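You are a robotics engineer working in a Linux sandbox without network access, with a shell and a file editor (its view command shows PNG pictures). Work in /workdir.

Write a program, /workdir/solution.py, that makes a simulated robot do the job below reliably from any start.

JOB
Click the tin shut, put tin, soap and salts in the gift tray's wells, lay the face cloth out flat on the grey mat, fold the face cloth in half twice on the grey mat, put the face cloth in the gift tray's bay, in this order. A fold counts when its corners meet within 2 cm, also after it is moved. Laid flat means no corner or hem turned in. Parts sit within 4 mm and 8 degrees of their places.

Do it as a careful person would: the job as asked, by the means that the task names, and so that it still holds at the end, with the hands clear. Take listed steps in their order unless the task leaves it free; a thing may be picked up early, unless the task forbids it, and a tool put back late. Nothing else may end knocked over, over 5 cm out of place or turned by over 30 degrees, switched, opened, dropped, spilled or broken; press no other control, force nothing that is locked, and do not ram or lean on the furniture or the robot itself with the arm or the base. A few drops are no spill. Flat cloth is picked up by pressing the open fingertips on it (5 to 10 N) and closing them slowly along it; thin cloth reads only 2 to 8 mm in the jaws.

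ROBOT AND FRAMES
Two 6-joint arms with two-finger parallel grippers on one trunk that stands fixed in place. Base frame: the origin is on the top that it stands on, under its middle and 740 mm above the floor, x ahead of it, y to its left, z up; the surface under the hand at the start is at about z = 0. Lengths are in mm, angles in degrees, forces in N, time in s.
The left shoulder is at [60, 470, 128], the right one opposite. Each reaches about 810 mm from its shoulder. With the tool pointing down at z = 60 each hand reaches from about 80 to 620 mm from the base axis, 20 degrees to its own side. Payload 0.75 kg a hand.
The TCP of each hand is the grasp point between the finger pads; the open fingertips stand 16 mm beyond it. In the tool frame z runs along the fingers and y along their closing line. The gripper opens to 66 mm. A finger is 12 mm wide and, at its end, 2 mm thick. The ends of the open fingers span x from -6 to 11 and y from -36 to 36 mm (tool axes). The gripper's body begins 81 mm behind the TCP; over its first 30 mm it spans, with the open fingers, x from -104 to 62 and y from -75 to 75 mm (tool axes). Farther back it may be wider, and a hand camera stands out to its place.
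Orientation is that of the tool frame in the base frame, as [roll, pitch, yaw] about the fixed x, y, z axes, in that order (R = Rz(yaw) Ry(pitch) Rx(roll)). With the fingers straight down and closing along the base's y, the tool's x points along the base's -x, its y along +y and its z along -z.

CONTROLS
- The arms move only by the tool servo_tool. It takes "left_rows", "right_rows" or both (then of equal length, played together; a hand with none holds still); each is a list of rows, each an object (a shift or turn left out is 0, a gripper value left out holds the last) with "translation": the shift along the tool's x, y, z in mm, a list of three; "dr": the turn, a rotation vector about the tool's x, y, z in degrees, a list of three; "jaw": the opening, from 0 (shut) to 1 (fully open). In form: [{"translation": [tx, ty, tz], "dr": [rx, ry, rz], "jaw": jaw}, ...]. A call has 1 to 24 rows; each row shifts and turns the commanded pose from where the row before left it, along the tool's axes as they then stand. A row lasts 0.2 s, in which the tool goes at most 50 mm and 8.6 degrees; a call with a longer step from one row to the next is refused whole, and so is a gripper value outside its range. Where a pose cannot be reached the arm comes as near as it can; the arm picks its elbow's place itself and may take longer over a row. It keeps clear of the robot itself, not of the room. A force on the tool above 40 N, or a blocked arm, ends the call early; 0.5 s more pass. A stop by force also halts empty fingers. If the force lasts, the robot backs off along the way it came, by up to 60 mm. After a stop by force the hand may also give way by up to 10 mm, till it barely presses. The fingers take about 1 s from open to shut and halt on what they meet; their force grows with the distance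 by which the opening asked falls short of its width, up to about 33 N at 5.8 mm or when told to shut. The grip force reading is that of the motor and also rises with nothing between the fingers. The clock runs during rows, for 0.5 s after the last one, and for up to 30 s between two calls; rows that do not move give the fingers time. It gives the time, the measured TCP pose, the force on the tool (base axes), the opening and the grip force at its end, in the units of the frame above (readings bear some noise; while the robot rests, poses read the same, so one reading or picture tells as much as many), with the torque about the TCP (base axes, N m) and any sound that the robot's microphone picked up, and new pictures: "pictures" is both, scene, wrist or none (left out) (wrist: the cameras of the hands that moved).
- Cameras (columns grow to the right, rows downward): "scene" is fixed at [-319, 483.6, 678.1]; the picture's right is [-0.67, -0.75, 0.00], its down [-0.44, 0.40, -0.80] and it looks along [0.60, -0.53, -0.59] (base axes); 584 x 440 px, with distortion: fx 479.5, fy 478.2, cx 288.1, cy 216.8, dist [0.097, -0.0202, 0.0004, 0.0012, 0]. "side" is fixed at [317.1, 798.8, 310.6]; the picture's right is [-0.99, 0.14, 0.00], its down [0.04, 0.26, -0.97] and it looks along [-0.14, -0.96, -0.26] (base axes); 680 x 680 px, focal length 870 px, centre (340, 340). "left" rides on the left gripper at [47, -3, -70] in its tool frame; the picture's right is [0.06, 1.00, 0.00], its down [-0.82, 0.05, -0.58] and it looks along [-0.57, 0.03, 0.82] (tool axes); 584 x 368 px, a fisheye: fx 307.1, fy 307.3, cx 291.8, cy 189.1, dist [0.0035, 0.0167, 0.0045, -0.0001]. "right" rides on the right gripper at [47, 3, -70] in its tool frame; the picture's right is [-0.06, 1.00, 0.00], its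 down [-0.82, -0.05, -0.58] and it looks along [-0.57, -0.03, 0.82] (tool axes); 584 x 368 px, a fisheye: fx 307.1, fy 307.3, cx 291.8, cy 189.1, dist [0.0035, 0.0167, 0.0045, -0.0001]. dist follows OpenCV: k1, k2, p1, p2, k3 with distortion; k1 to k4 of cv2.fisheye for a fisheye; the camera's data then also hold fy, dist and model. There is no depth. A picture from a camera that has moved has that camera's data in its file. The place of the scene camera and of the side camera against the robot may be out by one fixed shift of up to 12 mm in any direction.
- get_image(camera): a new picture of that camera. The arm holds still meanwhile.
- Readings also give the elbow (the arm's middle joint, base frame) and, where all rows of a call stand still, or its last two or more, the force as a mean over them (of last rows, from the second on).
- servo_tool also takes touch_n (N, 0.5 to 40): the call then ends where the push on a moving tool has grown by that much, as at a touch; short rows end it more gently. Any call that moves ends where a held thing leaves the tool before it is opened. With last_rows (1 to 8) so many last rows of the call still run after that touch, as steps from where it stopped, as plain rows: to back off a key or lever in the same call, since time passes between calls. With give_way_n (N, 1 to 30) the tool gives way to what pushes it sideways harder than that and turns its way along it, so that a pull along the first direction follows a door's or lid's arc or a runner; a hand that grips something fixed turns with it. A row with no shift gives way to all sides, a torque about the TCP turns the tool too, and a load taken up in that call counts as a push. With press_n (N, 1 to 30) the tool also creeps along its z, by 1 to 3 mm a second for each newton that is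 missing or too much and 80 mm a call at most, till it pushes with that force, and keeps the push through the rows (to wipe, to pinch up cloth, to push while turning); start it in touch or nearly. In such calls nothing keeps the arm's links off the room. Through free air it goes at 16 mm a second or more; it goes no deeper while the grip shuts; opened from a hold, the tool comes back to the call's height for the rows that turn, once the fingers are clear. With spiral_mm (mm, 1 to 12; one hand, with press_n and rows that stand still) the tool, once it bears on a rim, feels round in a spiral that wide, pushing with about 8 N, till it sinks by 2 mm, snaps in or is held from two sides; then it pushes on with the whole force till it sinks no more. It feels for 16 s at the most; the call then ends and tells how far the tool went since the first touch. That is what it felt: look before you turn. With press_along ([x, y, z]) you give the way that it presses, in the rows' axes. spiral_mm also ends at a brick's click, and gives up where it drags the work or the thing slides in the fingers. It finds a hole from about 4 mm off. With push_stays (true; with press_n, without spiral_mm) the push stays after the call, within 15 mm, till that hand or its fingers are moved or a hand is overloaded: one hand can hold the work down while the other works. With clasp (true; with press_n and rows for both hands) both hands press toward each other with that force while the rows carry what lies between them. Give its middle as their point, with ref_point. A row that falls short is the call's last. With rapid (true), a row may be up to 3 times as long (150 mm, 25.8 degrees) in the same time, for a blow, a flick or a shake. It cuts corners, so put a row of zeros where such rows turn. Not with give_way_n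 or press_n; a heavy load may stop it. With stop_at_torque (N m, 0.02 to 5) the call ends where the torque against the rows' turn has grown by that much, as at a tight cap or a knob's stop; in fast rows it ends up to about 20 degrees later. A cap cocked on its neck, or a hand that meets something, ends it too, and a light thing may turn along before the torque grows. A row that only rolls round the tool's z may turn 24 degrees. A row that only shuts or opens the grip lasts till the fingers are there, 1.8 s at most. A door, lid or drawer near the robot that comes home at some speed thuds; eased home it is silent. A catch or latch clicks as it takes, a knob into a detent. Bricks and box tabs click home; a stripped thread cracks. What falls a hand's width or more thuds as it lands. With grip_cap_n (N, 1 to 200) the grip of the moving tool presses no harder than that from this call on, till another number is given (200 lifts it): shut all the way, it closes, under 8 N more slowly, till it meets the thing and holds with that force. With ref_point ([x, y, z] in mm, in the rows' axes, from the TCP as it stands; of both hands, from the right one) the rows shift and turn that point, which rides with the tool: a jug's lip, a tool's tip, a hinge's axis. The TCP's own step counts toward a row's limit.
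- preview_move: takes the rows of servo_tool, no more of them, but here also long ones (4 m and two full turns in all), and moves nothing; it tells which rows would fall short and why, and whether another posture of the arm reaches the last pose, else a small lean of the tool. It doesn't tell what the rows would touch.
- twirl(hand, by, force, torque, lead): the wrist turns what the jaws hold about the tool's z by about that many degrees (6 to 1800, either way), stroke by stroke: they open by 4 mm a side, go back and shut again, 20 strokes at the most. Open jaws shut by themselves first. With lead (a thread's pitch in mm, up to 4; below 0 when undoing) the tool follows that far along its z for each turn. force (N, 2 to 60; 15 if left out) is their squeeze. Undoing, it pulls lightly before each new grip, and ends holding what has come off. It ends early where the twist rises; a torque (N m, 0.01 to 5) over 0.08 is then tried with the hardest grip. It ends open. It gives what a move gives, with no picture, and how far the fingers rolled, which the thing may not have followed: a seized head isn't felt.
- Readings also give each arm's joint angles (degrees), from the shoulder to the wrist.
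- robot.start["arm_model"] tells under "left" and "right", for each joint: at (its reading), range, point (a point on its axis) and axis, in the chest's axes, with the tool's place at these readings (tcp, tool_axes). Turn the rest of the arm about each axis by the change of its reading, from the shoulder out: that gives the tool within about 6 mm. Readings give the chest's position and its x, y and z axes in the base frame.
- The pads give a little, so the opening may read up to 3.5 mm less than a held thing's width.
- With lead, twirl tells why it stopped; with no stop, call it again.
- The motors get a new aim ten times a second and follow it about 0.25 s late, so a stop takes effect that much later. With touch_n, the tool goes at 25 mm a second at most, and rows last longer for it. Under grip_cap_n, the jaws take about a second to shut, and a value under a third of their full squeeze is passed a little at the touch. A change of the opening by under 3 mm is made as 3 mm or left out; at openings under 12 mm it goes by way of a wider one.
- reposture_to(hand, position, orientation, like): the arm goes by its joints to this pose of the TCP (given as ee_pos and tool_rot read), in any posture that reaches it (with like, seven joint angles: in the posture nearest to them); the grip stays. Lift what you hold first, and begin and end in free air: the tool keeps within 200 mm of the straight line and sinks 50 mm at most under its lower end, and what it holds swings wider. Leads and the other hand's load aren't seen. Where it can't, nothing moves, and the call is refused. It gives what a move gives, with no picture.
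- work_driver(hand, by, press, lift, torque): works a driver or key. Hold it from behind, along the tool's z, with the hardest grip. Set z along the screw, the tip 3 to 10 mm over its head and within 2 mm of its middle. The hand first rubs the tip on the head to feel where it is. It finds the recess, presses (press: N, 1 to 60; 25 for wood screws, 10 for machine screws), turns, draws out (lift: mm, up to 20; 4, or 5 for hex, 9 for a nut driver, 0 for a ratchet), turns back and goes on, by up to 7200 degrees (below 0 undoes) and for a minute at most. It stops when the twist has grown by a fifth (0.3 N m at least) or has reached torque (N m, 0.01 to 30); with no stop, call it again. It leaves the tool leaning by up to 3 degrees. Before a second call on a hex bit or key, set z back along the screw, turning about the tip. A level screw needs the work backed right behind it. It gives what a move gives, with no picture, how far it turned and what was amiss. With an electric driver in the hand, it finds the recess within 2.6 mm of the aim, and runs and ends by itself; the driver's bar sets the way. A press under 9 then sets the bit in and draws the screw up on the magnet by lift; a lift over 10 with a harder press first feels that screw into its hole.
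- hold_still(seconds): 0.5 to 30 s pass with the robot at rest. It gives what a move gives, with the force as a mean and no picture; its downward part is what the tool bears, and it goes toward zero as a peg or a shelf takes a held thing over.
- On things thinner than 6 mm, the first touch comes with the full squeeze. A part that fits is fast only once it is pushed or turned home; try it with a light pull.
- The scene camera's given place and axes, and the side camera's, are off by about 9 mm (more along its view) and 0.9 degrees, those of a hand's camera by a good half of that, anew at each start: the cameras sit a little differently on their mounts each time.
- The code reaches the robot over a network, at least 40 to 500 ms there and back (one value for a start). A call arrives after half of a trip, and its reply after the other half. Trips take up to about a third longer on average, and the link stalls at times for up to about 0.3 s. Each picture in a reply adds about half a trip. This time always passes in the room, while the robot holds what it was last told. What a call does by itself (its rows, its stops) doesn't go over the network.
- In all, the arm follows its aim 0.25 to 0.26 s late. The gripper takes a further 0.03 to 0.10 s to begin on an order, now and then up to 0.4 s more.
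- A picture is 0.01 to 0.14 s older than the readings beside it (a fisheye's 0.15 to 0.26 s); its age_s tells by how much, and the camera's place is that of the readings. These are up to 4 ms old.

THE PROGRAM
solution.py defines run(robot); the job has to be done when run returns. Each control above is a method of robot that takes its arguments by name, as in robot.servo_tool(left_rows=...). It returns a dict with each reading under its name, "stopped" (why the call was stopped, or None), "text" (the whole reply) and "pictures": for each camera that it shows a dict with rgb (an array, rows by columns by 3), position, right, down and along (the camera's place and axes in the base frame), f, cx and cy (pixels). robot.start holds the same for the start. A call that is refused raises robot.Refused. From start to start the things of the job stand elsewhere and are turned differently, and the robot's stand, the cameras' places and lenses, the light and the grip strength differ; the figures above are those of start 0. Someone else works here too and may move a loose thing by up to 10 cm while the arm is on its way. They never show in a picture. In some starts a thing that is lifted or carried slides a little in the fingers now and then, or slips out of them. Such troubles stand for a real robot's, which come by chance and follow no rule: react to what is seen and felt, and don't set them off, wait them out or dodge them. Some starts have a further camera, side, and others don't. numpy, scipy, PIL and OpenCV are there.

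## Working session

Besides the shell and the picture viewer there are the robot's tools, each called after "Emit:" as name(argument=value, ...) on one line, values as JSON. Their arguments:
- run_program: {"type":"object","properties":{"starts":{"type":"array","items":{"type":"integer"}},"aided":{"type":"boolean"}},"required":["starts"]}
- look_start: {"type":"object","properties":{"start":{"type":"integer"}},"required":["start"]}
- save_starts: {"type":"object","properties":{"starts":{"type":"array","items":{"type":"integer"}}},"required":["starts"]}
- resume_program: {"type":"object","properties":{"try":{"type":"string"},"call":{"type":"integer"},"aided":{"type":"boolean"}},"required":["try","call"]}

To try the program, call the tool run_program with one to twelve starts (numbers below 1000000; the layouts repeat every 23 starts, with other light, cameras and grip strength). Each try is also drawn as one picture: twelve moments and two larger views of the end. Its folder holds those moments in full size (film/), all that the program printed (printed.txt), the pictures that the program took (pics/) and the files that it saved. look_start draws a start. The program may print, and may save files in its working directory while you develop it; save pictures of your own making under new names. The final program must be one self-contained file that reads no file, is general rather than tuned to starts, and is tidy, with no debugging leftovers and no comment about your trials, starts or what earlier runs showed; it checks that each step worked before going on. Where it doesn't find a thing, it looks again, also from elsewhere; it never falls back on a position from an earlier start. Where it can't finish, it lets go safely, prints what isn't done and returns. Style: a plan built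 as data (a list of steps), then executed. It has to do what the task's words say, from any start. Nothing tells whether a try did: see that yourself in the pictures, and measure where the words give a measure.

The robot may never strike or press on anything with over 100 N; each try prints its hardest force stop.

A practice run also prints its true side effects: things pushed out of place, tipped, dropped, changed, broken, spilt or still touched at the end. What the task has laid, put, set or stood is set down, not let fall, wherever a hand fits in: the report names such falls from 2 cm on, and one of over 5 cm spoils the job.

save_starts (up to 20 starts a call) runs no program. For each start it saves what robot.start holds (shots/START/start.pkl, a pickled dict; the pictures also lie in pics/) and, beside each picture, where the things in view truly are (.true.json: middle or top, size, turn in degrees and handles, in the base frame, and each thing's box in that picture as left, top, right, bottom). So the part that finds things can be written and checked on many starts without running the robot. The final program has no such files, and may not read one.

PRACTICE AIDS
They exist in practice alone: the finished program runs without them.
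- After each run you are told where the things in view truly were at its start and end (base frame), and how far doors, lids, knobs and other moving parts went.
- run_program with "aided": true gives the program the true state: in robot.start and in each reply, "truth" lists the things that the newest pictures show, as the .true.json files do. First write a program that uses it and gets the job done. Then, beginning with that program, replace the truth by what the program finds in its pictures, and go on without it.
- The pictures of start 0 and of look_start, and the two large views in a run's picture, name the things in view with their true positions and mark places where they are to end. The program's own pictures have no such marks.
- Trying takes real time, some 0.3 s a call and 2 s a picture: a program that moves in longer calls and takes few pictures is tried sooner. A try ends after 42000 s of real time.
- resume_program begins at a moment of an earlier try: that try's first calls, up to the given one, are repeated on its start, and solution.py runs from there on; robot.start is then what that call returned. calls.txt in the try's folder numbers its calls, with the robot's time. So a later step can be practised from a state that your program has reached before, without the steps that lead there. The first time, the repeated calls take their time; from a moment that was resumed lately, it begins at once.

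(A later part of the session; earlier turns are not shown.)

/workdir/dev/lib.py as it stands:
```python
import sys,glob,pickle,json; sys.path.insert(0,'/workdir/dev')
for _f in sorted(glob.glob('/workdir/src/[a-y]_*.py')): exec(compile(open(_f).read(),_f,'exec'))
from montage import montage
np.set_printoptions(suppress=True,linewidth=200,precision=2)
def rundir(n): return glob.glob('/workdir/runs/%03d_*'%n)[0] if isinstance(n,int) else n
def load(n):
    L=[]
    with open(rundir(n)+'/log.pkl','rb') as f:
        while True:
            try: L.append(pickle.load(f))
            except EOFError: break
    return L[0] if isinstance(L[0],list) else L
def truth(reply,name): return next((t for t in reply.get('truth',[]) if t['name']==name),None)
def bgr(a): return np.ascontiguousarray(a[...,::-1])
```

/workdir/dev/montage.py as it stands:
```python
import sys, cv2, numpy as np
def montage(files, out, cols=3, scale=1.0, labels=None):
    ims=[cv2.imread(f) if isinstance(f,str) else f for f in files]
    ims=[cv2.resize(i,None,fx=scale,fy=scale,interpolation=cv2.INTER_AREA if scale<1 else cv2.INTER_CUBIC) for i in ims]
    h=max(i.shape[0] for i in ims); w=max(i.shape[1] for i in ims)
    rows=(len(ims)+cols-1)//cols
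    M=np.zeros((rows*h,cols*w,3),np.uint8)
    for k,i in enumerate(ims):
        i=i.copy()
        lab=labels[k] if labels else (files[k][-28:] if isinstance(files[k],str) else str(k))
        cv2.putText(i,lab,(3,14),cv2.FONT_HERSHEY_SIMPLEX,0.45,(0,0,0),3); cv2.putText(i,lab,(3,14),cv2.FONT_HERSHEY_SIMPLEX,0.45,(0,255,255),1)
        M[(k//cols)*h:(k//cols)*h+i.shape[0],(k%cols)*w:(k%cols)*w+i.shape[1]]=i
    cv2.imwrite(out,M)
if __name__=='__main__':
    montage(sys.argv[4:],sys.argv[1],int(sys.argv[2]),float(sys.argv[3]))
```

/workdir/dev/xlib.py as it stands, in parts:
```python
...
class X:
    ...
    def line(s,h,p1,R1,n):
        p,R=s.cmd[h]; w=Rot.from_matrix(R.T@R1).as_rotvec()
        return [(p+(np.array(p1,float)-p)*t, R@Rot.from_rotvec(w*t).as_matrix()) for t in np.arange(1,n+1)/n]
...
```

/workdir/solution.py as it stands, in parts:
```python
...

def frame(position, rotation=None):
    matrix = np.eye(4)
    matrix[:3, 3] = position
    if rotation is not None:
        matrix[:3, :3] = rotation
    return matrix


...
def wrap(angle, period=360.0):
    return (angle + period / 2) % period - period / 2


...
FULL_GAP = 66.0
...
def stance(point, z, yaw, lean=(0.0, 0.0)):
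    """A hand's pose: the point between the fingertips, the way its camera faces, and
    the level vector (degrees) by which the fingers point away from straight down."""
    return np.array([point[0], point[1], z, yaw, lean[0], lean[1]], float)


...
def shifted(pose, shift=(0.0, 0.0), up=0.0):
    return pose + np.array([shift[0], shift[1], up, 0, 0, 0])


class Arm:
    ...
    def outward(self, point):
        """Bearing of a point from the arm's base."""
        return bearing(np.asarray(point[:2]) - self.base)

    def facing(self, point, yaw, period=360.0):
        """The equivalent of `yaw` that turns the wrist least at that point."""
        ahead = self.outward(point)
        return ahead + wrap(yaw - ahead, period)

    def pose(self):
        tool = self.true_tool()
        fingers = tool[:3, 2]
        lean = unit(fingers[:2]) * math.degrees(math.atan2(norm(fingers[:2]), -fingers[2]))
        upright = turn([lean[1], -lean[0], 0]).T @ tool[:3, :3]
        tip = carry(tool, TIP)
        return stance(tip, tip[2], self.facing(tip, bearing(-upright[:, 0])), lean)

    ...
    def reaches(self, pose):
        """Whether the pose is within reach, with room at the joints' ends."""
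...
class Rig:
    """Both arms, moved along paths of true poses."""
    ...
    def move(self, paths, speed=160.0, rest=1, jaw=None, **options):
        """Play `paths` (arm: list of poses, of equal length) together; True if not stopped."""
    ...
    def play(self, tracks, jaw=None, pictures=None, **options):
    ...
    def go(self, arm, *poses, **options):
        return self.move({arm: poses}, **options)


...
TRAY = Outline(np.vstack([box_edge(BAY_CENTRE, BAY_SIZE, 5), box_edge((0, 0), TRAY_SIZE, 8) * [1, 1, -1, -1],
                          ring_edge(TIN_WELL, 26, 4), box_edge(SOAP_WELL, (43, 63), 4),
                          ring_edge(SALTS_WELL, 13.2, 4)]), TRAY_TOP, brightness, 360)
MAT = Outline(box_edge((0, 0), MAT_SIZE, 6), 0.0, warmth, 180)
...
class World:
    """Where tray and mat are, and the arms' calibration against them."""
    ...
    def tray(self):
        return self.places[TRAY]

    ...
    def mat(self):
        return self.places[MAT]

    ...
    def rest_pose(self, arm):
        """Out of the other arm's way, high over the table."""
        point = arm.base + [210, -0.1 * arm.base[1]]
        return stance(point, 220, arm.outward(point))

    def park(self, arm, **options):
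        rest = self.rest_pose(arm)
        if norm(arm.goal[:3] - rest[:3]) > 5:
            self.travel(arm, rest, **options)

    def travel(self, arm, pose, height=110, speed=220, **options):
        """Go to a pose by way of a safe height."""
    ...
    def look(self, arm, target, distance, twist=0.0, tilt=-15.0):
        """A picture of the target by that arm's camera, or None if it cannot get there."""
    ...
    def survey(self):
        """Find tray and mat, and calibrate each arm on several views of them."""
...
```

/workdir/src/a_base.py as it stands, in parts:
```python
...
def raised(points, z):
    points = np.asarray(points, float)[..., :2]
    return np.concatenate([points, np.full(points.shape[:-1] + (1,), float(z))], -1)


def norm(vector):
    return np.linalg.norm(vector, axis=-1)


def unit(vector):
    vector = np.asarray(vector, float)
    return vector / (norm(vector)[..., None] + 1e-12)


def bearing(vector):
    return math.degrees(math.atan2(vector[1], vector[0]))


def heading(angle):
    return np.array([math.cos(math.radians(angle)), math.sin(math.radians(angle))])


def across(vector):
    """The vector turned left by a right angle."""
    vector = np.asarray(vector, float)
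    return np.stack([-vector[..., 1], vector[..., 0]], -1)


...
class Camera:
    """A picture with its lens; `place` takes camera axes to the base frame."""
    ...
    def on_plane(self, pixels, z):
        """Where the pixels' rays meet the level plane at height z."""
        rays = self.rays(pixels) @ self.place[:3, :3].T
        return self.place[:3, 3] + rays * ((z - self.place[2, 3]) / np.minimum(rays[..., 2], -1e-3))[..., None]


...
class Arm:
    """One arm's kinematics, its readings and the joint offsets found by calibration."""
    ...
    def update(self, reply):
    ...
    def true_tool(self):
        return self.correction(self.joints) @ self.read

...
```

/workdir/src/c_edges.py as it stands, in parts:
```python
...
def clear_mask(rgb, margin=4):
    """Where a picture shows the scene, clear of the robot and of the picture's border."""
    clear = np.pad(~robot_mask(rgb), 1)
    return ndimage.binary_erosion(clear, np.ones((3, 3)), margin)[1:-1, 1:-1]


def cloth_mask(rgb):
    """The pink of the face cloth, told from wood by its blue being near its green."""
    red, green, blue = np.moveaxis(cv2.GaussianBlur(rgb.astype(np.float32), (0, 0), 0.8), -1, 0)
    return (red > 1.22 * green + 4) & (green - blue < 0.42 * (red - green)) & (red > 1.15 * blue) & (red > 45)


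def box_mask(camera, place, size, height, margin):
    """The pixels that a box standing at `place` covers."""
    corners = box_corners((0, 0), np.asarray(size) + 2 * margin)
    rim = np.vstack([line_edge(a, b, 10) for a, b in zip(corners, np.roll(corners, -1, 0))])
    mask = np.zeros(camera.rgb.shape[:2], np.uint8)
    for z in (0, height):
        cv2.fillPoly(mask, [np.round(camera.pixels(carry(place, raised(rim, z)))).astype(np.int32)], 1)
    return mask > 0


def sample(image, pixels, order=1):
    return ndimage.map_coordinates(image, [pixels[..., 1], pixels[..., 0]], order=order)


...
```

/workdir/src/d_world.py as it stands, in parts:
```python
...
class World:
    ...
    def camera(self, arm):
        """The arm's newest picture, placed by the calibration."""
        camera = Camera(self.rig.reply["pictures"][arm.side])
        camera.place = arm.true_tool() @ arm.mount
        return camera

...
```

```bash
cd /workdir && cat > dev/t7.py <<'EOF'
exec(open('/workdir/dev/lib.py').read())
ims=[];labs=[]
for s in (1,2,3,4,5,6,10,12):
    L=load(f'/workdir/runs/005_start{s}')
    k=[i for i,c in enumerate(L) if c['kw'].get('press_n')][0]-3
    rgb=L[k]['out']['pictures']['right']['rgb']
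    f=np.log(cv2.GaussianBlur(rgb.astype(np.float32),(0,0),.8)+8); d=f[...,0]-2*f[...,1]+f[...,2]
    im=bgr(rgb); m=cloth_mask(rgb); im[m^ndimage.binary_erosion(m)]=(0,255,0)
    ims+= [im, cv2.applyColorMap(np.clip(128+d*200,0,255).astype(np.uint8),cv2.COLORMAP_JET)]; labs+=[f's{s}','']
    print(s,k,np.percentile(d[m],[1,10,50,90]),np.percentile(d[~m],[1,10,50,90,99]))
montage(ims,'/workdir/tmp/m1.png',4,.7,labs)
EOF
python3 dev/t7.py
```

```text
1 24 [0.17 0.31 0.37 0.43] [-0.2  -0.16 -0.03  0.04  0.1 ]Traceback (most recent call last):
  File "/workdir/dev/t7.py", line 6, in <module>
    rgb=L[k]['out']['pictures']['right']['rgb']
        ~~~~~~~~~~~~~~~~~~~~~~~^^^^^^^^^
KeyError: 'right'
```

View /workdir/tmp/m1.png

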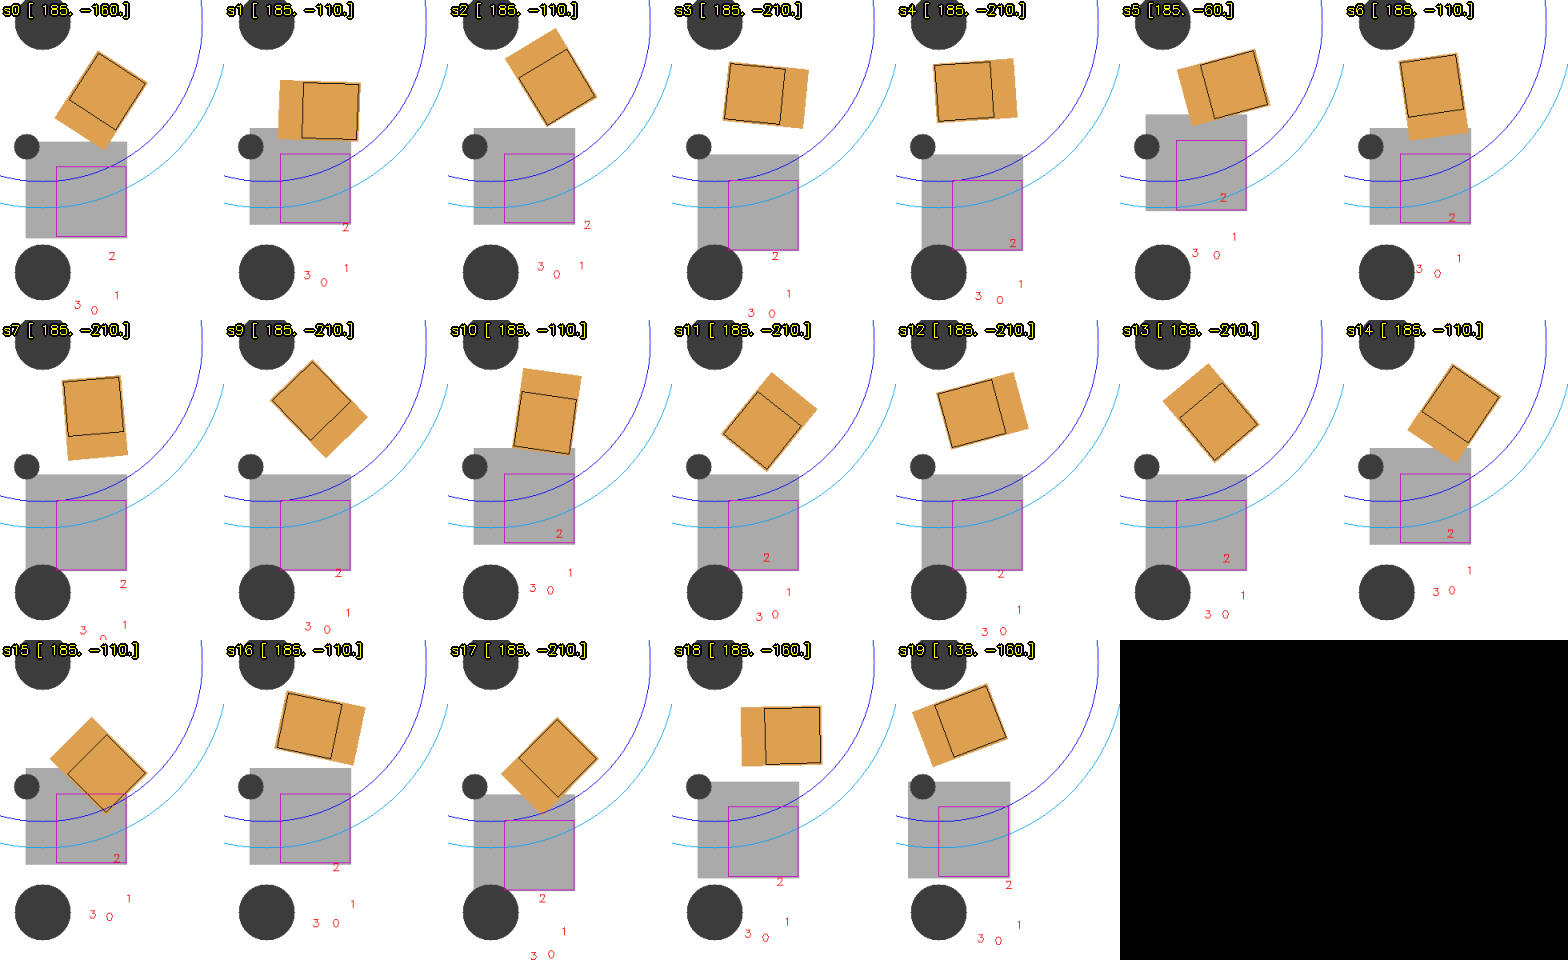

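```bash
cd /workdir && sed -i "1i import os\nif os.path.exists('/workdir/tmp/m1.png'): os.remove('/workdir/tmp/m1.png')" dev/lib.py && sed -i "s|    k=\[i for i,c in enumerate(L) if c\['kw'\].get('press_n')\]\[0\]-3|    k=[i for i,c in enumerate(L) if c['kw'].get('press_n')][0]; k=[i for i in range(k) if 'right' in L[i]['out'].get('pictures',{})][-2]|" dev/t7.py && python3 dev/t7.py
```

```text
1 24 [0.17 0.31 0.37 0.43] [-0.2  -0.16 -0.03  0.04  0.1 ]
2 20 [0.18 0.35 0.42 0.46] [-0.18 -0.14 -0.02  0.07  0.14]
3 17 [0.17 0.37 0.44 0.49] [-0.17 -0.13  0.01  0.09  0.14]
4 17 [0.2  0.35 0.43 0.46] [-0.18 -0.16 -0.04  0.05  0.11]
5 25 [0.18 0.27 0.35 0.42] [-0.22 -0.19 -0.06  0.    0.06]
6 24 [0.2  0.37 0.45 0.49] [-0.16 -0.13  0.    0.07  0.13]
10 23 [0.2  0.34 0.41 0.45] [-0.2  -0.17 -0.04  0.03  0.1 ]
12 17 [0.19 0.31 0.38 0.43] [-0.21 -0.17 -0.03  0.03  0.08]
```

View /workdir/tmp/m1.png

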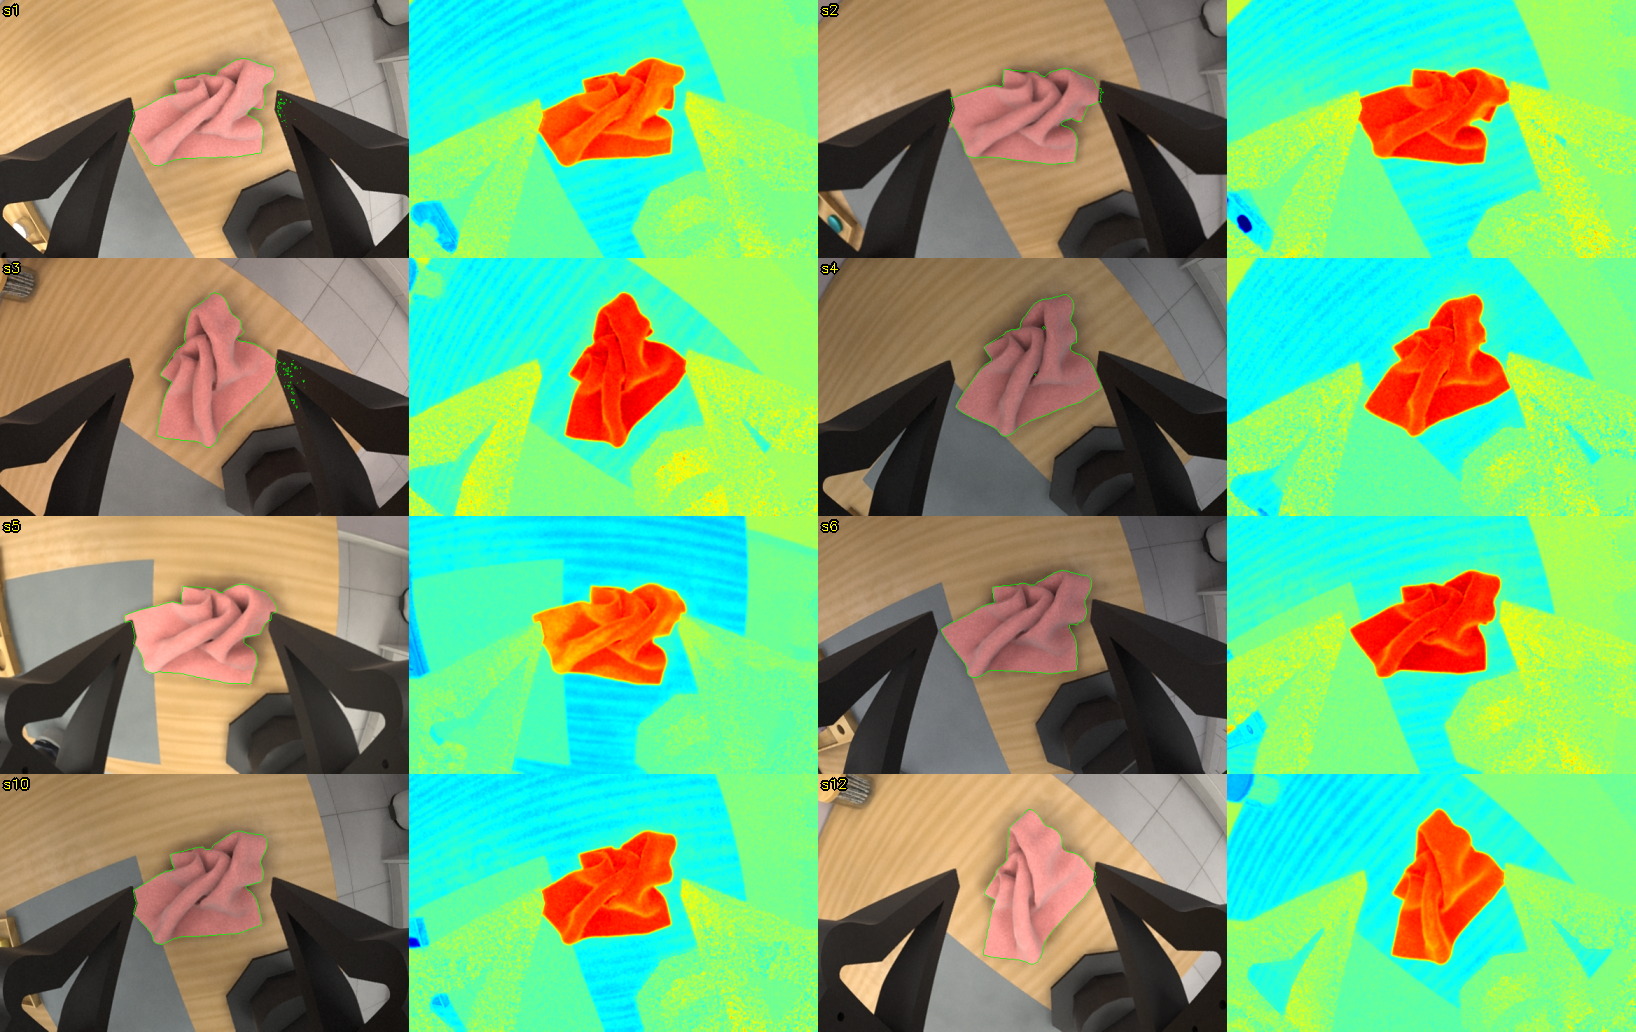

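```bash
cd /workdir && python3 - <<'EOF'
import re
s=open('src/c_edges.py').read()
a=s.index('def cloth_mask(rgb):'); b=s.index('def box_mask(')
s=s[:a]+'''def pinkness(rgb):
    """About 0.4 on the face cloth, 0 on grey and below 0 on wood."""
    red, green, blue = np.moveaxis(np.log(cv2.GaussianBlur(rgb.astype(np.float32), (0, 0), 0.8) + 8), -1, 0)
    return np.minimum(red - 2 * green + blue, 1.5 * (red - blue))


def cloth_mask(rgb):
    """The face cloth's pixels."""
    pink = (pinkness(rgb) > 0.18) & (rgb[..., 0] > 0.3 * np.percentile(rgb[..., 0], 90))
    return cv2.morphologyEx(pink.astype(np.uint8), cv2.MORPH_OPEN, np.ones((2, 2), np.uint8), anchor=(0, 0)) > 0


'''.replace('cv2.morphologyEx(pink.astype(np.uint8), cv2.MORPH_OPEN, np.ones((2, 2), np.uint8), anchor=(0, 0)) > 0','ndimage.binary_opening(pink, np.ones((2, 2)))')+s[b:]
open('src/c_edges.py','w').write(s)
EOF
cat > src/e_cloth_view.py <<'EOF'


# ---------------------------------------------------------------- the cloth in pictures

CLOTH_HEIGHT = 3.0


def fit_line(points):
    """A point on the best line, its direction (first point to last) and the points' scatter."""
    middle = points.mean(0)
    _, spread, axes = np.linalg.svd(points - middle, full_matrices=False)
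    return middle, axes[0] * np.sign(axes[0] @ (points[-1] - points[0])), spread[1] / math.sqrt(len(points))


def meeting(point_a, way_a, point_b, way_b):
    return point_a + way_a * ((point_b - point_a) @ across(way_b)) / (way_a @ across(way_b) + 1e-9)


class Corner:
    """A corner of the cloth's outline; `flaw` is small for a true corner that lies flat."""

    def __init__(self, point, inward, angle, flaw):
        self.point, self.inward, self.angle, self.flaw = point, inward, angle, flaw

    def inside(self, depth):
        return self.point + depth * heading(self.inward)


class ClothView:
    """The cloth's outline on the table, anticlockwise in steps of 2 mm, from one picture."""

    STEP = 2.0

    def __init__(self, camera, z=CLOTH_HEIGHT):
        self.camera = camera
        self.outline, self.open = np.zeros((0, 2)), np.zeros(0, bool)
        labels, count = ndimage.label(cloth_mask(camera.rgb))
        patches = []
        for label in np.flatnonzero(np.bincount(labels.ravel())[1:] > 300) + 1:
            middle = camera.on_plane(np.argwhere(labels == label).mean(0)[::-1], z)
            if -120 < middle[0] < 620 and abs(middle[1]) < 750:
                patches.append(labels == label)
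        self.mask = ndimage.binary_fill_holes(max(patches, key=np.sum)) if patches else None
        if patches:
            self.trace(z)

    def trace(self, z):
        fine = cv2.resize(cv2.GaussianBlur(self.mask.astype(np.float32), (0, 0), 0.6), None, fx=3, fy=3)
        contours, _ = cv2.findContours((fine > 0.5).astype(np.uint8), cv2.RETR_EXTERNAL, cv2.CHAIN_APPROX_NONE)
        pixels = ndimage.gaussian_filter1d((max(contours, key=len)[:, 0] - 1) / 3, 2, axis=0, mode="wrap")
        points = self.camera.on_plane(pixels, z)[:, :2]
        free = sample(clear_mask(self.camera.rgb, 3).astype(np.uint8), pixels, 0) > 0
        if cv2.contourArea(points.astype(np.float32), True) < 0:
            points, free = points[::-1], free[::-1]
        along = np.r_[0, np.cumsum(np.minimum(norm(np.diff(points, axis=0)), 10))]
        marks = np.arange(0, along[-1], self.STEP)
        self.outline = np.stack([np.interp(marks, along, values) for values in points.T], -1)
        self.open = np.interp(marks, along, free) > 0.99

    @property
    def whole(self):
        return len(self.open) > 0 and self.open.mean() > 0.99

    @property
    def area(self):
        return cv2.contourArea(self.outline.astype(np.float32)) if len(self.outline) else 0.0

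    @property
    def middle(self):
        moments = cv2.moments(self.outline.astype(np.float32))
        return np.array([moments["m10"], moments["m01"]]) / moments["m00"]

    def corners(self, leg=34):
        """The outline's sharp corners, the best first."""
        count, far, near = len(self.outline), round(leg / self.STEP), 3
        if count < 4 * far:
            return []
        before, after = (unit(np.roll(self.outline, shift, 0) - self.outline) for shift in (7, -7))
        bend = np.where((across(after) * before).sum(1) > 0, (before * after).sum(1), -1)
        found = []
        for index in np.flatnonzero((bend > -0.62) & (bend == ndimage.maximum_filter1d(bend, 13, mode="wrap"))):
            legs = [(index + way * np.arange(near, far + 1)) % count for way in (-1, 1)]
            if not self.open[(index + np.arange(-10, 11)) % count].all():
                continue
            legs = [leg[np.logical_and.accumulate(self.open[leg])] for leg in legs]
            (point_a, way_a, scatter_a), (point_b, way_b, scatter_b) = (fit_line(self.outline[leg]) for leg in legs)
            point = meeting(point_a, way_a, point_b, way_b)
            angle = math.degrees(math.acos(np.clip(way_a @ way_b, -1, 1)))
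            flaw = abs(angle - 90) / 10 + scatter_a + scatter_b + norm(self.outline - point).min() / 2
            found.append(Corner(point, bearing(way_a + way_b), angle, flaw))
        return sorted(found, key=lambda corner: corner.flaw)
EOF
cat >> dev/lib.py <<'EOF'
class FakeRobot:
    def __init__(s,start): s.start=start
def read_cal(path):
    return eval([l for l in open(path+'/trace.txt') if l.startswith('CAL')][-1][4:])
def cam_of(L,k,side,cal):
    arm=Arm(side,L[0]['out']); o,m=cal[side[0].upper()]; arm.offsets=np.array(o); arm.mount=np.array(m); arm.update(L[k]['out'])
    c=Camera(L[k]['out']['pictures'][side]); c.place=arm.true_tool()@arm.mount; return c
def draw_view(v,im=None):
    c=v.camera; im=bgr(c.rgb).copy() if im is None else im
    for p,o in zip(c.pixels(raised(v.outline,3)),v.open): 
        x,y=np.round(p).astype(int)
        if 0<=y<im.shape[0] and 0<=x<im.shape[1]: im[y,x]=(0,255,0) if o else (0,0,255)
    for k in v.corners():
        a,b=np.round(c.pixels(raised([k.point,k.inside(30)],3))).astype(int); cv2.line(im,tuple(a),tuple(b),(255,0,0),1); cv2.putText(im,'%.1f'%k.flaw,tuple(a),0,.45,(255,255,255),1)
    return im
EOF
cat > dev/t7.py <<'EOF'
exec(open('/workdir/dev/lib.py').read())
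for s in (1,2,3,4,5,6,10,12):
    p=f'/workdir/runs/005_start{s}'; L=load(p); cal=read_cal(p)
    k=[i for i,c in enumerate(L) if c['kw'].get('press_n')][0]; k=[i for i in range(k) if 'right' in L[i]['out'].get('pictures',{})][-2]
    v=ClothView(cam_of(L,k,'right',cal)); C=np.array(truth(L[0]['out'],'face cloth')['own_corners'])[:,:2]+np.array(cal['mat'])[:2,3]-truth(L[0]['out'],'grey mat')['top'][:2]
    print(s,round(v.area),[(int(norm(C-c.point).argmin()),round(norm(C-c.point).min()),round(c.angle),round(float(c.flaw),1)) for c in v.corners()])
EOF
python3 dev/t7.py
```

```text
1 24953 [(3, 1, 100, 2.1), (0, 13, 127, 7.4), (1, 32, 146, 9.1), (0, 69, 60, 9.6)]
2 25983 [(3, 6, 98, 2.2), (1, 46, 101, 3.9), (2, 102, 105, 4.0), (0, 4, 126, 7.4)]
3 26381 [(2, 4, 84, 2.6), (2, 97, 93, 3.9), (3, 5, 114, 5.1), (0, 72, 83, 5.2), (1, 45, 122, 6.7), (0, 30, 146, 11.1)]
4 27387 [(2, 3, 84, 3.1), (2, 99, 104, 4.1), (1, 40, 110, 5.1), (0, 75, 80, 6.0), (1, 2013, 180, 1008.0)]
5 25744 [(3, 6, 102, 2.0), (2, 103, 101, 3.9), (1, 46, 101, 4.0), (0, 9, 154, 9.4)]
6 26247 [(3, 3, 95, 1.6), (2, 7, 81, 3.3), (2, 93, 91, 3.4), (0, 75, 86, 4.1), (1, 48, 112, 5.4)]
10 25256 [(3, 2, 95, 1.8), (2, 94, 93, 3.3), (0, 8, 101, 4.8), (1, 50, 111, 5.0), (0, 75, 81, 5.1)]
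12 25115 [(2, 9, 84, 2.1), (0, 77, 80, 3.7), (2, 100, 96, 3.9), (3, 5, 120, 6.0), (1, 42, 124, 6.7)]
```

```bash
cd /workdir && cat > dev/mkcal.py <<'EOF'
exec(open('/workdir/dev/lib.py').read())
out={}
for p in sorted(glob.glob('/workdir/runs/*_start*')):
    try: cal=read_cal(p)
    except Exception: continue
    s=int(p.split('start')[1])
    with open(p+'/log.pkl','rb') as f: st=pickle.load(f)['out']
    out[s]=(tuple(round(float(v),1) for v in st['pictures']['scene']['position']),cal)
json.dump(out,open('/workdir/dev/cals.json','w'))
open('/workdir/dev/cals.py','w').write('\nCALS='+repr(out)+'''
def quick(robot):
    rig=Rig(robot); W=World(rig); key=np.array(robot.start['pictures']['scene']['position'])
    s=min(CALS,key=lambda s:norm(key-CALS[s][0])); cal=CALS[s][1]
    if norm(key-CALS[s][0])>1:
        W.survey(); s=-1
    else:
        for arm in W.arms:
            o,m=cal[arm.side[0].upper()]; arm.offsets=np.array(o); arm.mount=np.array(m); arm.goal=arm.pose()
        W.places={TRAY:np.array(cal['tray']),MAT:np.array(cal['mat'])}
    L,R=W.arms
    print('CAL',dict(L=(L.offsets.tolist(),L.mount.tolist()),R=(R.offsets.tolist(),R.mount.tolist()),tray=W.tray.tolist(),mat=W.mat.tolist()))
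    return s,rig,W,L,R
def cl(rig,cam='side',tag=''):
    cams=[c for c in cam.split(',') if c in rig.robot.start['pictures']] or ['scene']
    for c in cams: o=rig.robot.get_image(camera=c)
    t=truth(o,'face cloth')
    if t:
        print('   cloth',tag,np.array(t['own_corners']).astype(int).tolist(),t['lies_open'],t['top_z']); return np.array(t['own_corners'])
''')
print(sorted(out))
EOF
python3 dev/mkcal.py
cat > dev/build.sh <<'EOF'
#!/bin/bash
# usage: build.sh [experiment file]   (with logging wrapper)
cd /workdir
if [ -n "$1" ]; then cat src/[a-y]_*.py dev/cals.py "$@" dev/logwrap.py > solution.py; else cat src/[a-z]_*.py dev/logwrap.py > solution.py; fi
python3 -c "import ast;ast.parse(open('solution.py').read())"
EOF
cat > dev/e5.py <<'EOF'

def leaning(arm,pose):
    for more in range(0,60,3):
        p=pose.copy(); p[4:]+=heading(arm.outward(pose))*more
        if arm.reaches(p): return p
    print('! unreachable',arm.side,pose); return p
def pinch(W,arm,p,yaw,gap=42,force=8,z0=0,lean=(0,0)):
    rig=W.rig; g=leaning(arm,stance(p,z0+10,arm.facing(p,yaw),lean))
    W.travel(arm,leaning(arm,shifted(g,up=35)),jaw=gap,height=70,pictures='wrist')
    rig.go(arm,g,speed=80,rest=0); rig.go(arm,arm.goal,press_n=force,rest=2)
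    rig.play({arm:[arm.goal]*2},jaw=0,press_n=force,pictures='wrist'); print('   pinch',arm.side,arm.gap,arm.pose(),'want',g)
    return arm.gap>1
def nearest(v,p):
    cs=v.corners(); print('   corners',[(c.point.round(),round(c.inward),round(c.angle),round(c.flaw,1)) for c in cs],'area',round(v.area),v.whole)
    c=min(cs,key=lambda c:norm(c.point-p[:2])); print('   chosen off by',c.point-p[:2]); return c
def high_look(W,arm,p,twist=150,dist=400,tilt=-15):
    cam=W.look(arm,p,dist,twist,tilt); return ClothView(cam)
def run(robot):
    s,rig,W,L,R=quick(robot); v={1:0,2:1,3:2,4:3,5:4,6:5,10:6,12:7}[s]
    off=np.r_[W.mat[:2,3]-np.array(truth(robot.start,'grey mat')['top'][:2]),0]
    rig.move({arm:[W.rest_pose(arm)] for arm in W.arms},speed=220,jaw=FULL_GAP)
    C=np.array(truth(robot.start,'face cloth')['own_corners'])+off
    c=nearest(high_look(W,R,C[2,:2]*.7+.3*C[:,:2].mean(0),150,330),C[2])
    if not pinch(W,R,c.inside(35),c.inward): return print('! fail A')
    drag_h=[20,120,220,60,220,120,20,300][v]
    Q=np.array([280,-75.]); a=R.goal.copy(); e=stance(Q,9,R.facing(Q,-90))
    mid=a+(e-a)*.35; mid[2]=drag_h; mid2=a+(e-a)*.9; mid2[2]=min(drag_h,30)
    rig.go(R,shifted(a,up=15),mid,mid2,e,speed=140,rest=2); print('! held',R.gap)
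    rig.go(R,R.goal,jaw=42,rest=0); rig.go(R,shifted(R.goal,up=60),speed=140,rest=0)
    C=cl(rig,'scene','dragged')+off
    vw=high_look(W,R,C[:,:2].mean(0),150,420); c2=nearest(vw,C[2]); c3=nearest(vw,C[3])
    print('! c3 off %.0f flaw %.1f'%(norm(c3.point-C[3,:2]),c3.flaw))
    if not pinch(W,R,c3.inside(35),c3.inward): return print('! fail R3')
    if not pinch(W,L,c2.inside(35),c2.inward): return print('! fail L2')
    m=W.mat[:2,3]; yl=min(m[1]+170,-45); xn=m[0]+175-265
    sep=[205,215,205,215,210,210,220,200][v]
    def pair(x,z): return {L:leaning(L,stance((x,yl-27),z,L.facing((x,yl),-45))),R:leaning(R,stance((x,yl-27-sep),z,R.facing((x,yl-230),45)))}
    x1=xn+25
    way=[{L:shifted(L.goal,up=20),R:shifted(R.goal,up=20)},pair(280,200),pair(x1+300,285)]
    rig.move({a:[w[a] for w in way] for a in (L,R)},speed=140,rest=2); cl(rig,'side,scene','hanging'); print('! gaps',L.gap,R.gap)
    way=[pair(x1+300-300*u,z) for u,z in ((.2,235),(.4,175),(.6,110),(.8,45),(1,9))]
    rig.move({a:[w[a] for w in way] for a in (L,R)},speed=120,rest=2); cl(rig,'side','laid'); print('  ',L.pose(),R.pose())
    rig.move({a:[a.goal] for a in (L,R)},jaw=42,rest=0); rig.move({a:[leaning(a,shifted(a.goal,up=70))] for a in (L,R)},rest=0); W.park(L)
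    C=cl(rig,'scene','released')+off; print('! sides',norm(C-np.roll(C,1,0)))
    vw=high_look(W,R,C[:,:2].mean(0),150,450); c=[nearest(vw,p) for p in C]
    if not pinch(W,R,c[3].inside(35),c[3].inward): return print('! fail R fold')
    if not pinch(W,L,c[2].inside(35),c[2].inward): return print('! fail L fold')
    tilt=[0,25,45,55,45,0,25,55][v]; paths={}
    for arm,to in ((L,c[1]),(R,c[0])):
        a=arm.goal.copy(); e=stance(to.inside(35),16,a[3]+wrap(to.inward+180-a[3]),heading(to.inward)*tilt); path=[]
        for t in np.linspace(0,np.pi,9)[1:]:
            u=(1-np.cos(t))/2; p=a+(e-a)*u; p[2]+=95*np.sin(t); path.append(leaning(arm,p))
        paths[arm]=path
    rig.move({a:p[:4] for a,p in paths.items()},speed=100,pictures='wrist'); cl(rig,'side','mid')
    rig.move({a:p[4:] for a,p in paths.items()},speed=100,rest=2,pictures='wrist'); cl(rig,'side,scene','down'); print('  ',L.pose(),R.pose(),L.gap,R.gap)
    rig.move({a:[a.goal] for a in (L,R)},jaw=30,rest=1,pictures='wrist')
    rig.move({L:[leaning(L,shifted(L.goal,heading(c[1].inward)*-20,up=50))],R:[leaning(R,shifted(R.goal,heading(c[0].inward)*-20,up=50))]},speed=100,rest=0); W.park(L)
    vw=high_look(W,R,(C[0,:2]+C[1,:2])/2-[65,0],150,380)
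    C=cl(rig,'side,scene','folded'); print('! tilt',tilt,'meet',(C[2]-C[1]),(C[3]-C[0]))
EOF
dev/build.sh dev/e5.py
```

```text
[1, 2, 3, 4, 5, 6, 10, 12]
```

Emit:
run_program(starts=[1,2,3,4,5,6,10,12], aided=true)

```text
start 1: the program ran to its end; ended at 123 s after 52 calls; force stops 0; side effects: none; picture: runs/006_start1/film.png
truly, at the start (base frame, mm): scrub tin middle [242.0, 87.0, 23.0], turned 88.0 degrees; soap bar middle [340.0, 181.0, 20.0], turned 80.0 degrees; bath salt tube middle [244.0, 187.0, 37.0], turned 88.0 degrees; tin lid middle [339.0, 85.0, 12.0], turned 88.0 degrees; face cloth middle [306.0, -437.0, 22.0], its own corners [[272.0, -508.0, 3.0], [355.0, -454.0, 3.0], [352.0, -302.0, 3.0], [209.0, -481.0, 4.0]], 33% lying open; grey mat top [185.0, -110.0, 0.0], turned 90.0 degrees; gift tray's bay top [297.0, 135.0, 6.0], turned 88.0 degrees; gift tray middle [256.0, 136.0, 12.0], turned 88.0 degrees; cotton bud pot middle [675.0, -380.0, 48.0], turned -75.0 degrees
truly, at the end (base frame, mm): scrub tin middle [242.0, 87.0, 23.0], turned 88.0 degrees; soap bar middle [340.0, 181.0, 20.0], turned 80.0 degrees; bath salt tube middle [244.0, 187.0, 37.0], turned 88.0 degrees; tin lid middle [339.0, 85.0, 12.0], turned 88.0 degrees; face cloth middle [210.0, -254.0, 17.0], its own corners [[167.0, -343.0, 5.0], [312.0, -225.0, 4.0], [348.0, -144.0, 19.0], [222.0, -283.0, 3.0]], 35% lying open; grey mat top [185.0, -110.0, 0.0], turned 90.0 degrees; gift tray's bay top [297.0, 135.0, 6.0], turned 88.0 degrees; gift tray middle [256.0, 136.0, 12.0], turned 88.0 degrees
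wall 857 s | ! held 4.4 / ! c3 off 2 flaw 3.7 / ! gaps 4.0 2.2 / ! sides [ 52.8 233.  273.6 235.3] / ! unreachable right [ 155.2 -313.8   52.   241.2   -0.     0. ] / ! unreachable right [ 155.2 -313.8   16.   248.     0.     0. ] / ! unreachable right [ 147.7 -332.3   66.   248.    29.7   48.7] / ! tilt 0 meet [36. 81. 15.] [55. 60. -2.]

start 2: the program ran to its end; ended at 118 s after 42 calls; force stops 0; side effects: face cloth is still touched; picture: runs/006_start2/film.png
truly, at the start (base frame, mm): scrub tin middle [237.0, 245.0, 23.0], turned 31.0 degrees; soap bar middle [369.0, 215.0, 20.0], turned 23.0 degrees; bath salt tube middle [321.0, 298.0, 37.0], turned 31.0 degrees; tin lid middle [289.0, 163.0, 12.0], turned 31.0 degrees; face cloth middle [350.0, -418.0, 20.0], its own corners [[304.0, -480.0, 3.0], [399.0, -447.0, 3.0], [419.0, -292.0, 3.0], [246.0, -448.0, 4.0]], 35% lying open; grey mat top [185.0, -110.0, 0.0], turned 90.0 degrees; gift tray's bay top [307.0, 225.0, 6.0], turned 31.0 degrees; gift tray middle [286.0, 260.0, 12.0], turned 31.0 degrees
truly, at the end (base frame, mm): scrub tin middle [237.0, 245.0, 23.0], turned 31.0 degrees; soap bar middle [369.0, 215.0, 20.0], turned 23.0 degrees; bath salt tube middle [321.0, 298.0, 37.0], turned 31.0 degrees; tin lid middle [289.0, 163.0, 12.0], turned 31.0 degrees; face cloth middle [188.0, -47.0, 17.0], its own corners [[268.0, -138.0, 11.0], [245.0, 38.0, 3.0], [176.0, -8.0, 3.0], [295.0, -34.0, 16.0]], 30% lying open; grey mat top [185.0, -110.0, 0.0], turned 90.0 degrees; gift tray's bay top [307.0, 225.0, 6.0], turned 31.0 degrees; gift tray middle [286.0, 260.0, 12.0], turned 31.0 degrees
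wall 778 s | ! held 4.4 / ! c3 off 4 flaw 2.4 / ! unreachable left [ 359.8 -272.6   10.  -194.2    0.     0. ] / ! unreachable left [ 359.8 -272.6   45.  -194.2   21.4  -52.8] / ! gaps 3.4 0.0 / ! sides [119.7 181.1  82.4 124.8] / ! fail L fold

start 3: the program ran to its end; ended at 57 s after 18 calls; force stops 0; side effects: face cloth is still touched; picture: runs/006_start3/film.png
truly, at the start (base frame, mm): scrub tin middle [267.0, 243.0, 23.0], turned -96.0 degrees; soap bar middle [164.0, 155.0, 20.0], turned -104.0 degrees; bath salt tube middle [259.0, 143.0, 37.0], turned -96.0 degrees; tin lid middle [170.0, 250.0, 12.0], turned -96.0 degrees; face cloth middle [283.0, -552.0, 21.0], its own corners [[271.0, -627.0, 5.0], [336.0, -551.0, 3.0], [284.0, -411.0, 3.0], [194.0, -623.0, 4.0]], 34% lying open; grey mat top [185.0, -210.0, 0.0], turned 90.0 degrees; gift tray's bay top [209.0, 198.0, 6.0], turned -96.0 degrees; gift tray middle [250.0, 194.0, 12.0], turned -96.0 degrees
truly, at the end (base frame, mm): scrub tin middle [267.0, 243.0, 23.0], turned -96.0 degrees; soap bar middle [164.0, 155.0, 20.0], turned -104.0 degrees; bath salt tube middle [259.0, 143.0, 37.0], turned -96.0 degrees; tin lid middle [170.0, 250.0, 12.0], turned -96.0 degrees; face cloth middle [273.0, -248.0, 13.0], its own corners [[284.0, -378.0, 10.0], [303.0, -267.0, 3.0], [250.0, -52.0, 13.0], [148.0, -292.0, 8.0]], 43% lying open; grey mat top [185.0, -210.0, 0.0], turned 90.0 degrees; gift tray's bay top [209.0, 198.0, 6.0], turned -96.0 degrees; gift tray middle [250.0, 194.0, 12.0], turned -96.0 degrees
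wall 277 s | ! held 4.6 / ! c3 off 4 flaw 1.8 / ! fail R3

start 4: the program ran to its end; ended at 25 s after 7 calls; force stops 0; side effects: face cloth is still touched; picture: runs/006_start4/film.png
truly, at the start (base frame, mm): scrub tin middle [204.0, 263.0, 23.0], turned -86.0 degrees; soap bar middle [117.0, 158.0, 20.0], turned -94.0 degrees; bath salt tube middle [213.0, 163.0, 37.0], turned -86.0 degrees; tin lid middle [108.0, 254.0, 12.0], turned -86.0 degrees; face cloth middle [310.0, -505.0, 20.0], its own corners [[286.0, -575.0, 4.0], [364.0, -515.0, 3.0], [335.0, -363.0, 3.0], [205.0, -560.0, 4.0]], 35% lying open; grey mat top [185.0, -210.0, 0.0], turned 90.0 degrees; gift tray's bay top [155.0, 209.0, 6.0], turned -86.0 degrees; gift tray middle [196.0, 212.0, 12.0], turned -86.0 degrees; cotton bud pot middle [675.0, -480.0, 48.0], turned -75.0 degrees
truly, at the end (base frame, mm): scrub tin middle [204.0, 263.0, 23.0], turned -86.0 degrees; soap bar middle [117.0, 158.0, 20.0], turned -94.0 degrees; bath salt tube middle [213.0, 163.0, 37.0], turned -86.0 degrees; tin lid middle [108.0, 254.0, 12.0], turned -86.0 degrees; face cloth middle [310.0, -505.0, 20.0], its own corners [[286.0, -575.0, 4.0], [364.0, -515.0, 3.0], [339.0, -363.0, 3.0], [205.0, -560.0, 4.0]], 36% lying open; grey mat top [185.0, -210.0, 0.0], turned 90.0 degrees; gift tray's bay top [155.0, 209.0, 6.0], turned -86.0 degrees; gift tray middle [196.0, 212.0, 12.0], turned -86.0 degrees; cotton bud pot middle [675.0, -480.0, 48.0], turned -75.0 degrees; jar candle middle [665.0, -600.0, 45.0], turned -100.0 degrees
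wall 84 s | ! fail A

start 5: the program ran to its end; ended at 72 s after 23 calls; force stops 0; side effects: face cloth is still touched; picture: runs/006_start5/film.png
truly, at the start (base frame, mm): scrub tin middle [288.0, 172.0, 23.0], turned 105.0 degrees; soap bar middle [354.0, 290.0, 20.0], turned 97.0 degrees; bath salt tube middle [261.0, 268.0, 37.0], turned 105.0 degrees; tin lid middle [381.0, 198.0, 12.0], turned 105.0 degrees; face cloth middle [271.0, -333.0, 21.0], its own corners [[260.0, -407.0, 5.0], [327.0, -338.0, 3.0], [285.0, -192.0, 3.0], [179.0, -399.0, 5.0]], 35% lying open; grey mat top [185.0, -60.0, 0.0], turned 90.0 degrees; gift tray's bay top [327.0, 233.0, 6.0], turned 105.0 degrees; gift tray middle [287.0, 223.0, 12.0], turned 105.0 degrees; cotton bud pot middle [675.0, -330.0, 48.0], turned -75.0 degrees
truly, at the end (base frame, mm): scrub tin middle [288.0, 172.0, 23.0], turned 105.0 degrees; soap bar middle [354.0, 290.0, 20.0], turned 97.0 degrees; bath salt tube middle [261.0, 268.0, 37.0], turned 105.0 degrees; tin lid middle [381.0, 198.0, 12.0], turned 105.0 degrees; face cloth middle [273.0, -219.0, 18.0], its own corners [[243.0, -319.0, 6.0], [317.0, -244.0, 3.0], [260.0, -55.0, 7.0], [166.0, -198.0, 8.0]], 31% lying open; grey mat top [185.0, -60.0, 0.0], turned 90.0 degrees; gift tray's bay top [327.0, 233.0, 6.0], turned 105.0 degrees; gift tray middle [287.0, 223.0, 12.0], turned 105.0 degrees
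wall 381 s | ! held 4.4 / ! c3 off 4 flaw 2.3 / ! fail L2

start 6: the program ran to its end; ended at 121 s after 54 calls; force stops 0; side effects: none; picture: runs/006_start6/film.png
truly, at the start (base frame, mm): scrub tin middle [285.0, 184.0, 23.0], turned -172.0 degrees; soap bar middle [176.0, 264.0, 20.0], turned 180.0 degrees; bath salt tube middle [186.0, 169.0, 37.0], turned -172.0 degrees; tin lid middle [270.0, 280.0, 12.0], turned -172.0 degrees; face cloth middle [277.0, -406.0, 22.0], its own corners [[249.0, -476.0, 6.0], [329.0, -418.0, 3.0], [301.0, -267.0, 3.0], [179.0, -457.0, 4.0]], 33% lying open; grey mat top [185.0, -110.0, 0.0], turned 90.0 degrees; gift tray's bay top [229.0, 230.0, 6.0], turned -172.0 degrees; gift tray middle [234.0, 189.0, 12.0], turned -172.0 degrees; cotton bud pot middle [675.0, -380.0, 48.0], turned -75.0 degrees
truly, at the end (base frame, mm): scrub tin middle [285.0, 184.0, 23.0], turned -172.0 degrees; soap bar middle [176.0, 264.0, 20.0], turned 180.0 degrees; bath salt tube middle [186.0, 169.0, 37.0], turned -172.0 degrees; tin lid middle [270.0, 280.0, 12.0], turned -172.0 degrees; face cloth middle [231.0, -184.0, 9.0], its own corners [[316.0, -340.0, 3.0], [357.0, -66.0, 4.0], [248.0, -62.0, 39.0], [76.0, -236.0, 3.0]], 68% lying open; grey mat top [185.0, -110.0, 0.0], turned 90.0 degrees; gift tray's bay top [229.0, 230.0, 6.0], turned -172.0 degrees; gift tray middle [234.0, 189.0, 12.0], turned -172.0 degrees
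wall 834 s | ! held 4.4 / ! c3 off 5 flaw 1.9 / ! gaps 4.1 2.8 / ! sides [257.  277.2 248.7 263. ] / ! tilt 0 meet [-109.    4.   35.] [-240.  104.    0.]

start 10: the program ran to its end; ended at 98 s after 38 calls; force stops 0; side effects: none; picture: runs/006_start10/film.png
truly, at the start (base frame, mm): scrub tin middle [221.0, 225.0, 23.0], turned -8.0 degrees; soap bar middle [304.0, 118.0, 20.0], turned -16.0 degrees; bath salt tube middle [320.0, 213.0, 37.0], turned -8.0 degrees; tin lid middle [209.0, 129.0, 12.0], turned -8.0 degrees; face cloth middle [302.0, -391.0, 21.0], its own corners [[282.0, -464.0, 8.0], [356.0, -397.0, 3.0], [315.0, -250.0, 3.0], [216.0, -455.0, 5.0]], 33% lying open; grey mat top [185.0, -110.0, 0.0], turned 90.0 degrees; gift tray's bay top [263.0, 166.0, 6.0], turned -8.0 degrees; gift tray middle [269.0, 206.0, 12.0], turned -8.0 degrees
truly, at the end (base frame, mm): scrub tin middle [221.0, 225.0, 23.0], turned -8.0 degrees; soap bar middle [304.0, 118.0, 20.0], turned -16.0 degrees; bath salt tube middle [320.0, 213.0, 37.0], turned -8.0 degrees; tin lid middle [209.0, 129.0, 12.0], turned -8.0 degrees; face cloth middle [273.0, -136.0, 9.0], its own corners [[303.0, -301.0, 3.0], [363.0, -70.0, 4.0], [95.0, -64.0, 13.0], [250.0, -28.0, 5.0]], 49% lying open; grey mat top [185.0, -110.0, 0.0], turned 90.0 degrees; gift tray's bay top [263.0, 166.0, 6.0], turned -8.0 degrees; gift tray middle [269.0, 206.0, 12.0], turned -8.0 degrees
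wall 524 s | ! held 4.0 / ! c3 off 2 flaw 1.7 / ! gaps 4.0 0.0 / ! sides [278.1 238.7 268.2 159.3] / ! unreachable right [277.5 -46.5  10.  237.    0.    0. ] / ! unreachable right [277.5 -46.5  45.  237.   26.   50.7] / ! fail R fold

start 12: the program ran to its end; ended at 22 s after 7 calls; force stops 0; side effects: face cloth is still touched; picture: runs/006_start12/film.png
truly, at the start (base frame, mm): scrub tin middle [222.0, 262.0, 23.0], turned -75.0 degrees; soap bar middle [156.0, 144.0, 20.0], turned -83.0 degrees; bath salt tube middle [249.0, 166.0, 37.0], turned -75.0 degrees; tin lid middle [129.0, 236.0, 12.0], turned -75.0 degrees; face cloth middle [309.0, -542.0, 23.0], its own corners [[299.0, -616.0, 5.0], [359.0, -537.0, 3.0], [291.0, -402.0, 3.0], [231.0, -619.0, 4.0]], 32% lying open; grey mat top [185.0, -210.0, 0.0], turned 90.0 degrees; gift tray's bay top [183.0, 201.0, 6.0], turned -75.0 degrees; gift tray middle [223.0, 211.0, 12.0], turned -75.0 degrees
truly, at the end (base frame, mm): scrub tin middle [222.0, 262.0, 23.0], turned -75.0 degrees; soap bar middle [156.0, 144.0, 20.0], turned -83.0 degrees; bath salt tube middle [249.0, 166.0, 37.0], turned -75.0 degrees; tin lid middle [129.0, 236.0, 12.0], turned -75.0 degrees; face cloth middle [310.0, -542.0, 22.0], its own corners [[299.0, -616.0, 5.0], [359.0, -537.0, 3.0], [293.0, -401.0, 3.0], [231.0, -619.0, 4.0]], 32% lying open; grey mat top [185.0, -210.0, 0.0], turned 90.0 degrees; gift tray's bay top [183.0, 201.0, 6.0], turned -75.0 degrees; gift tray middle [223.0, 211.0, 12.0], turned -75.0 degrees; cotton bud pot middle [675.0, -480.0, 48.0], turned -75.0 degrees; jar candle middle [665.0, -600.0, 45.0], turned -100.0 degrees
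wall 83 s | ! fail A
```

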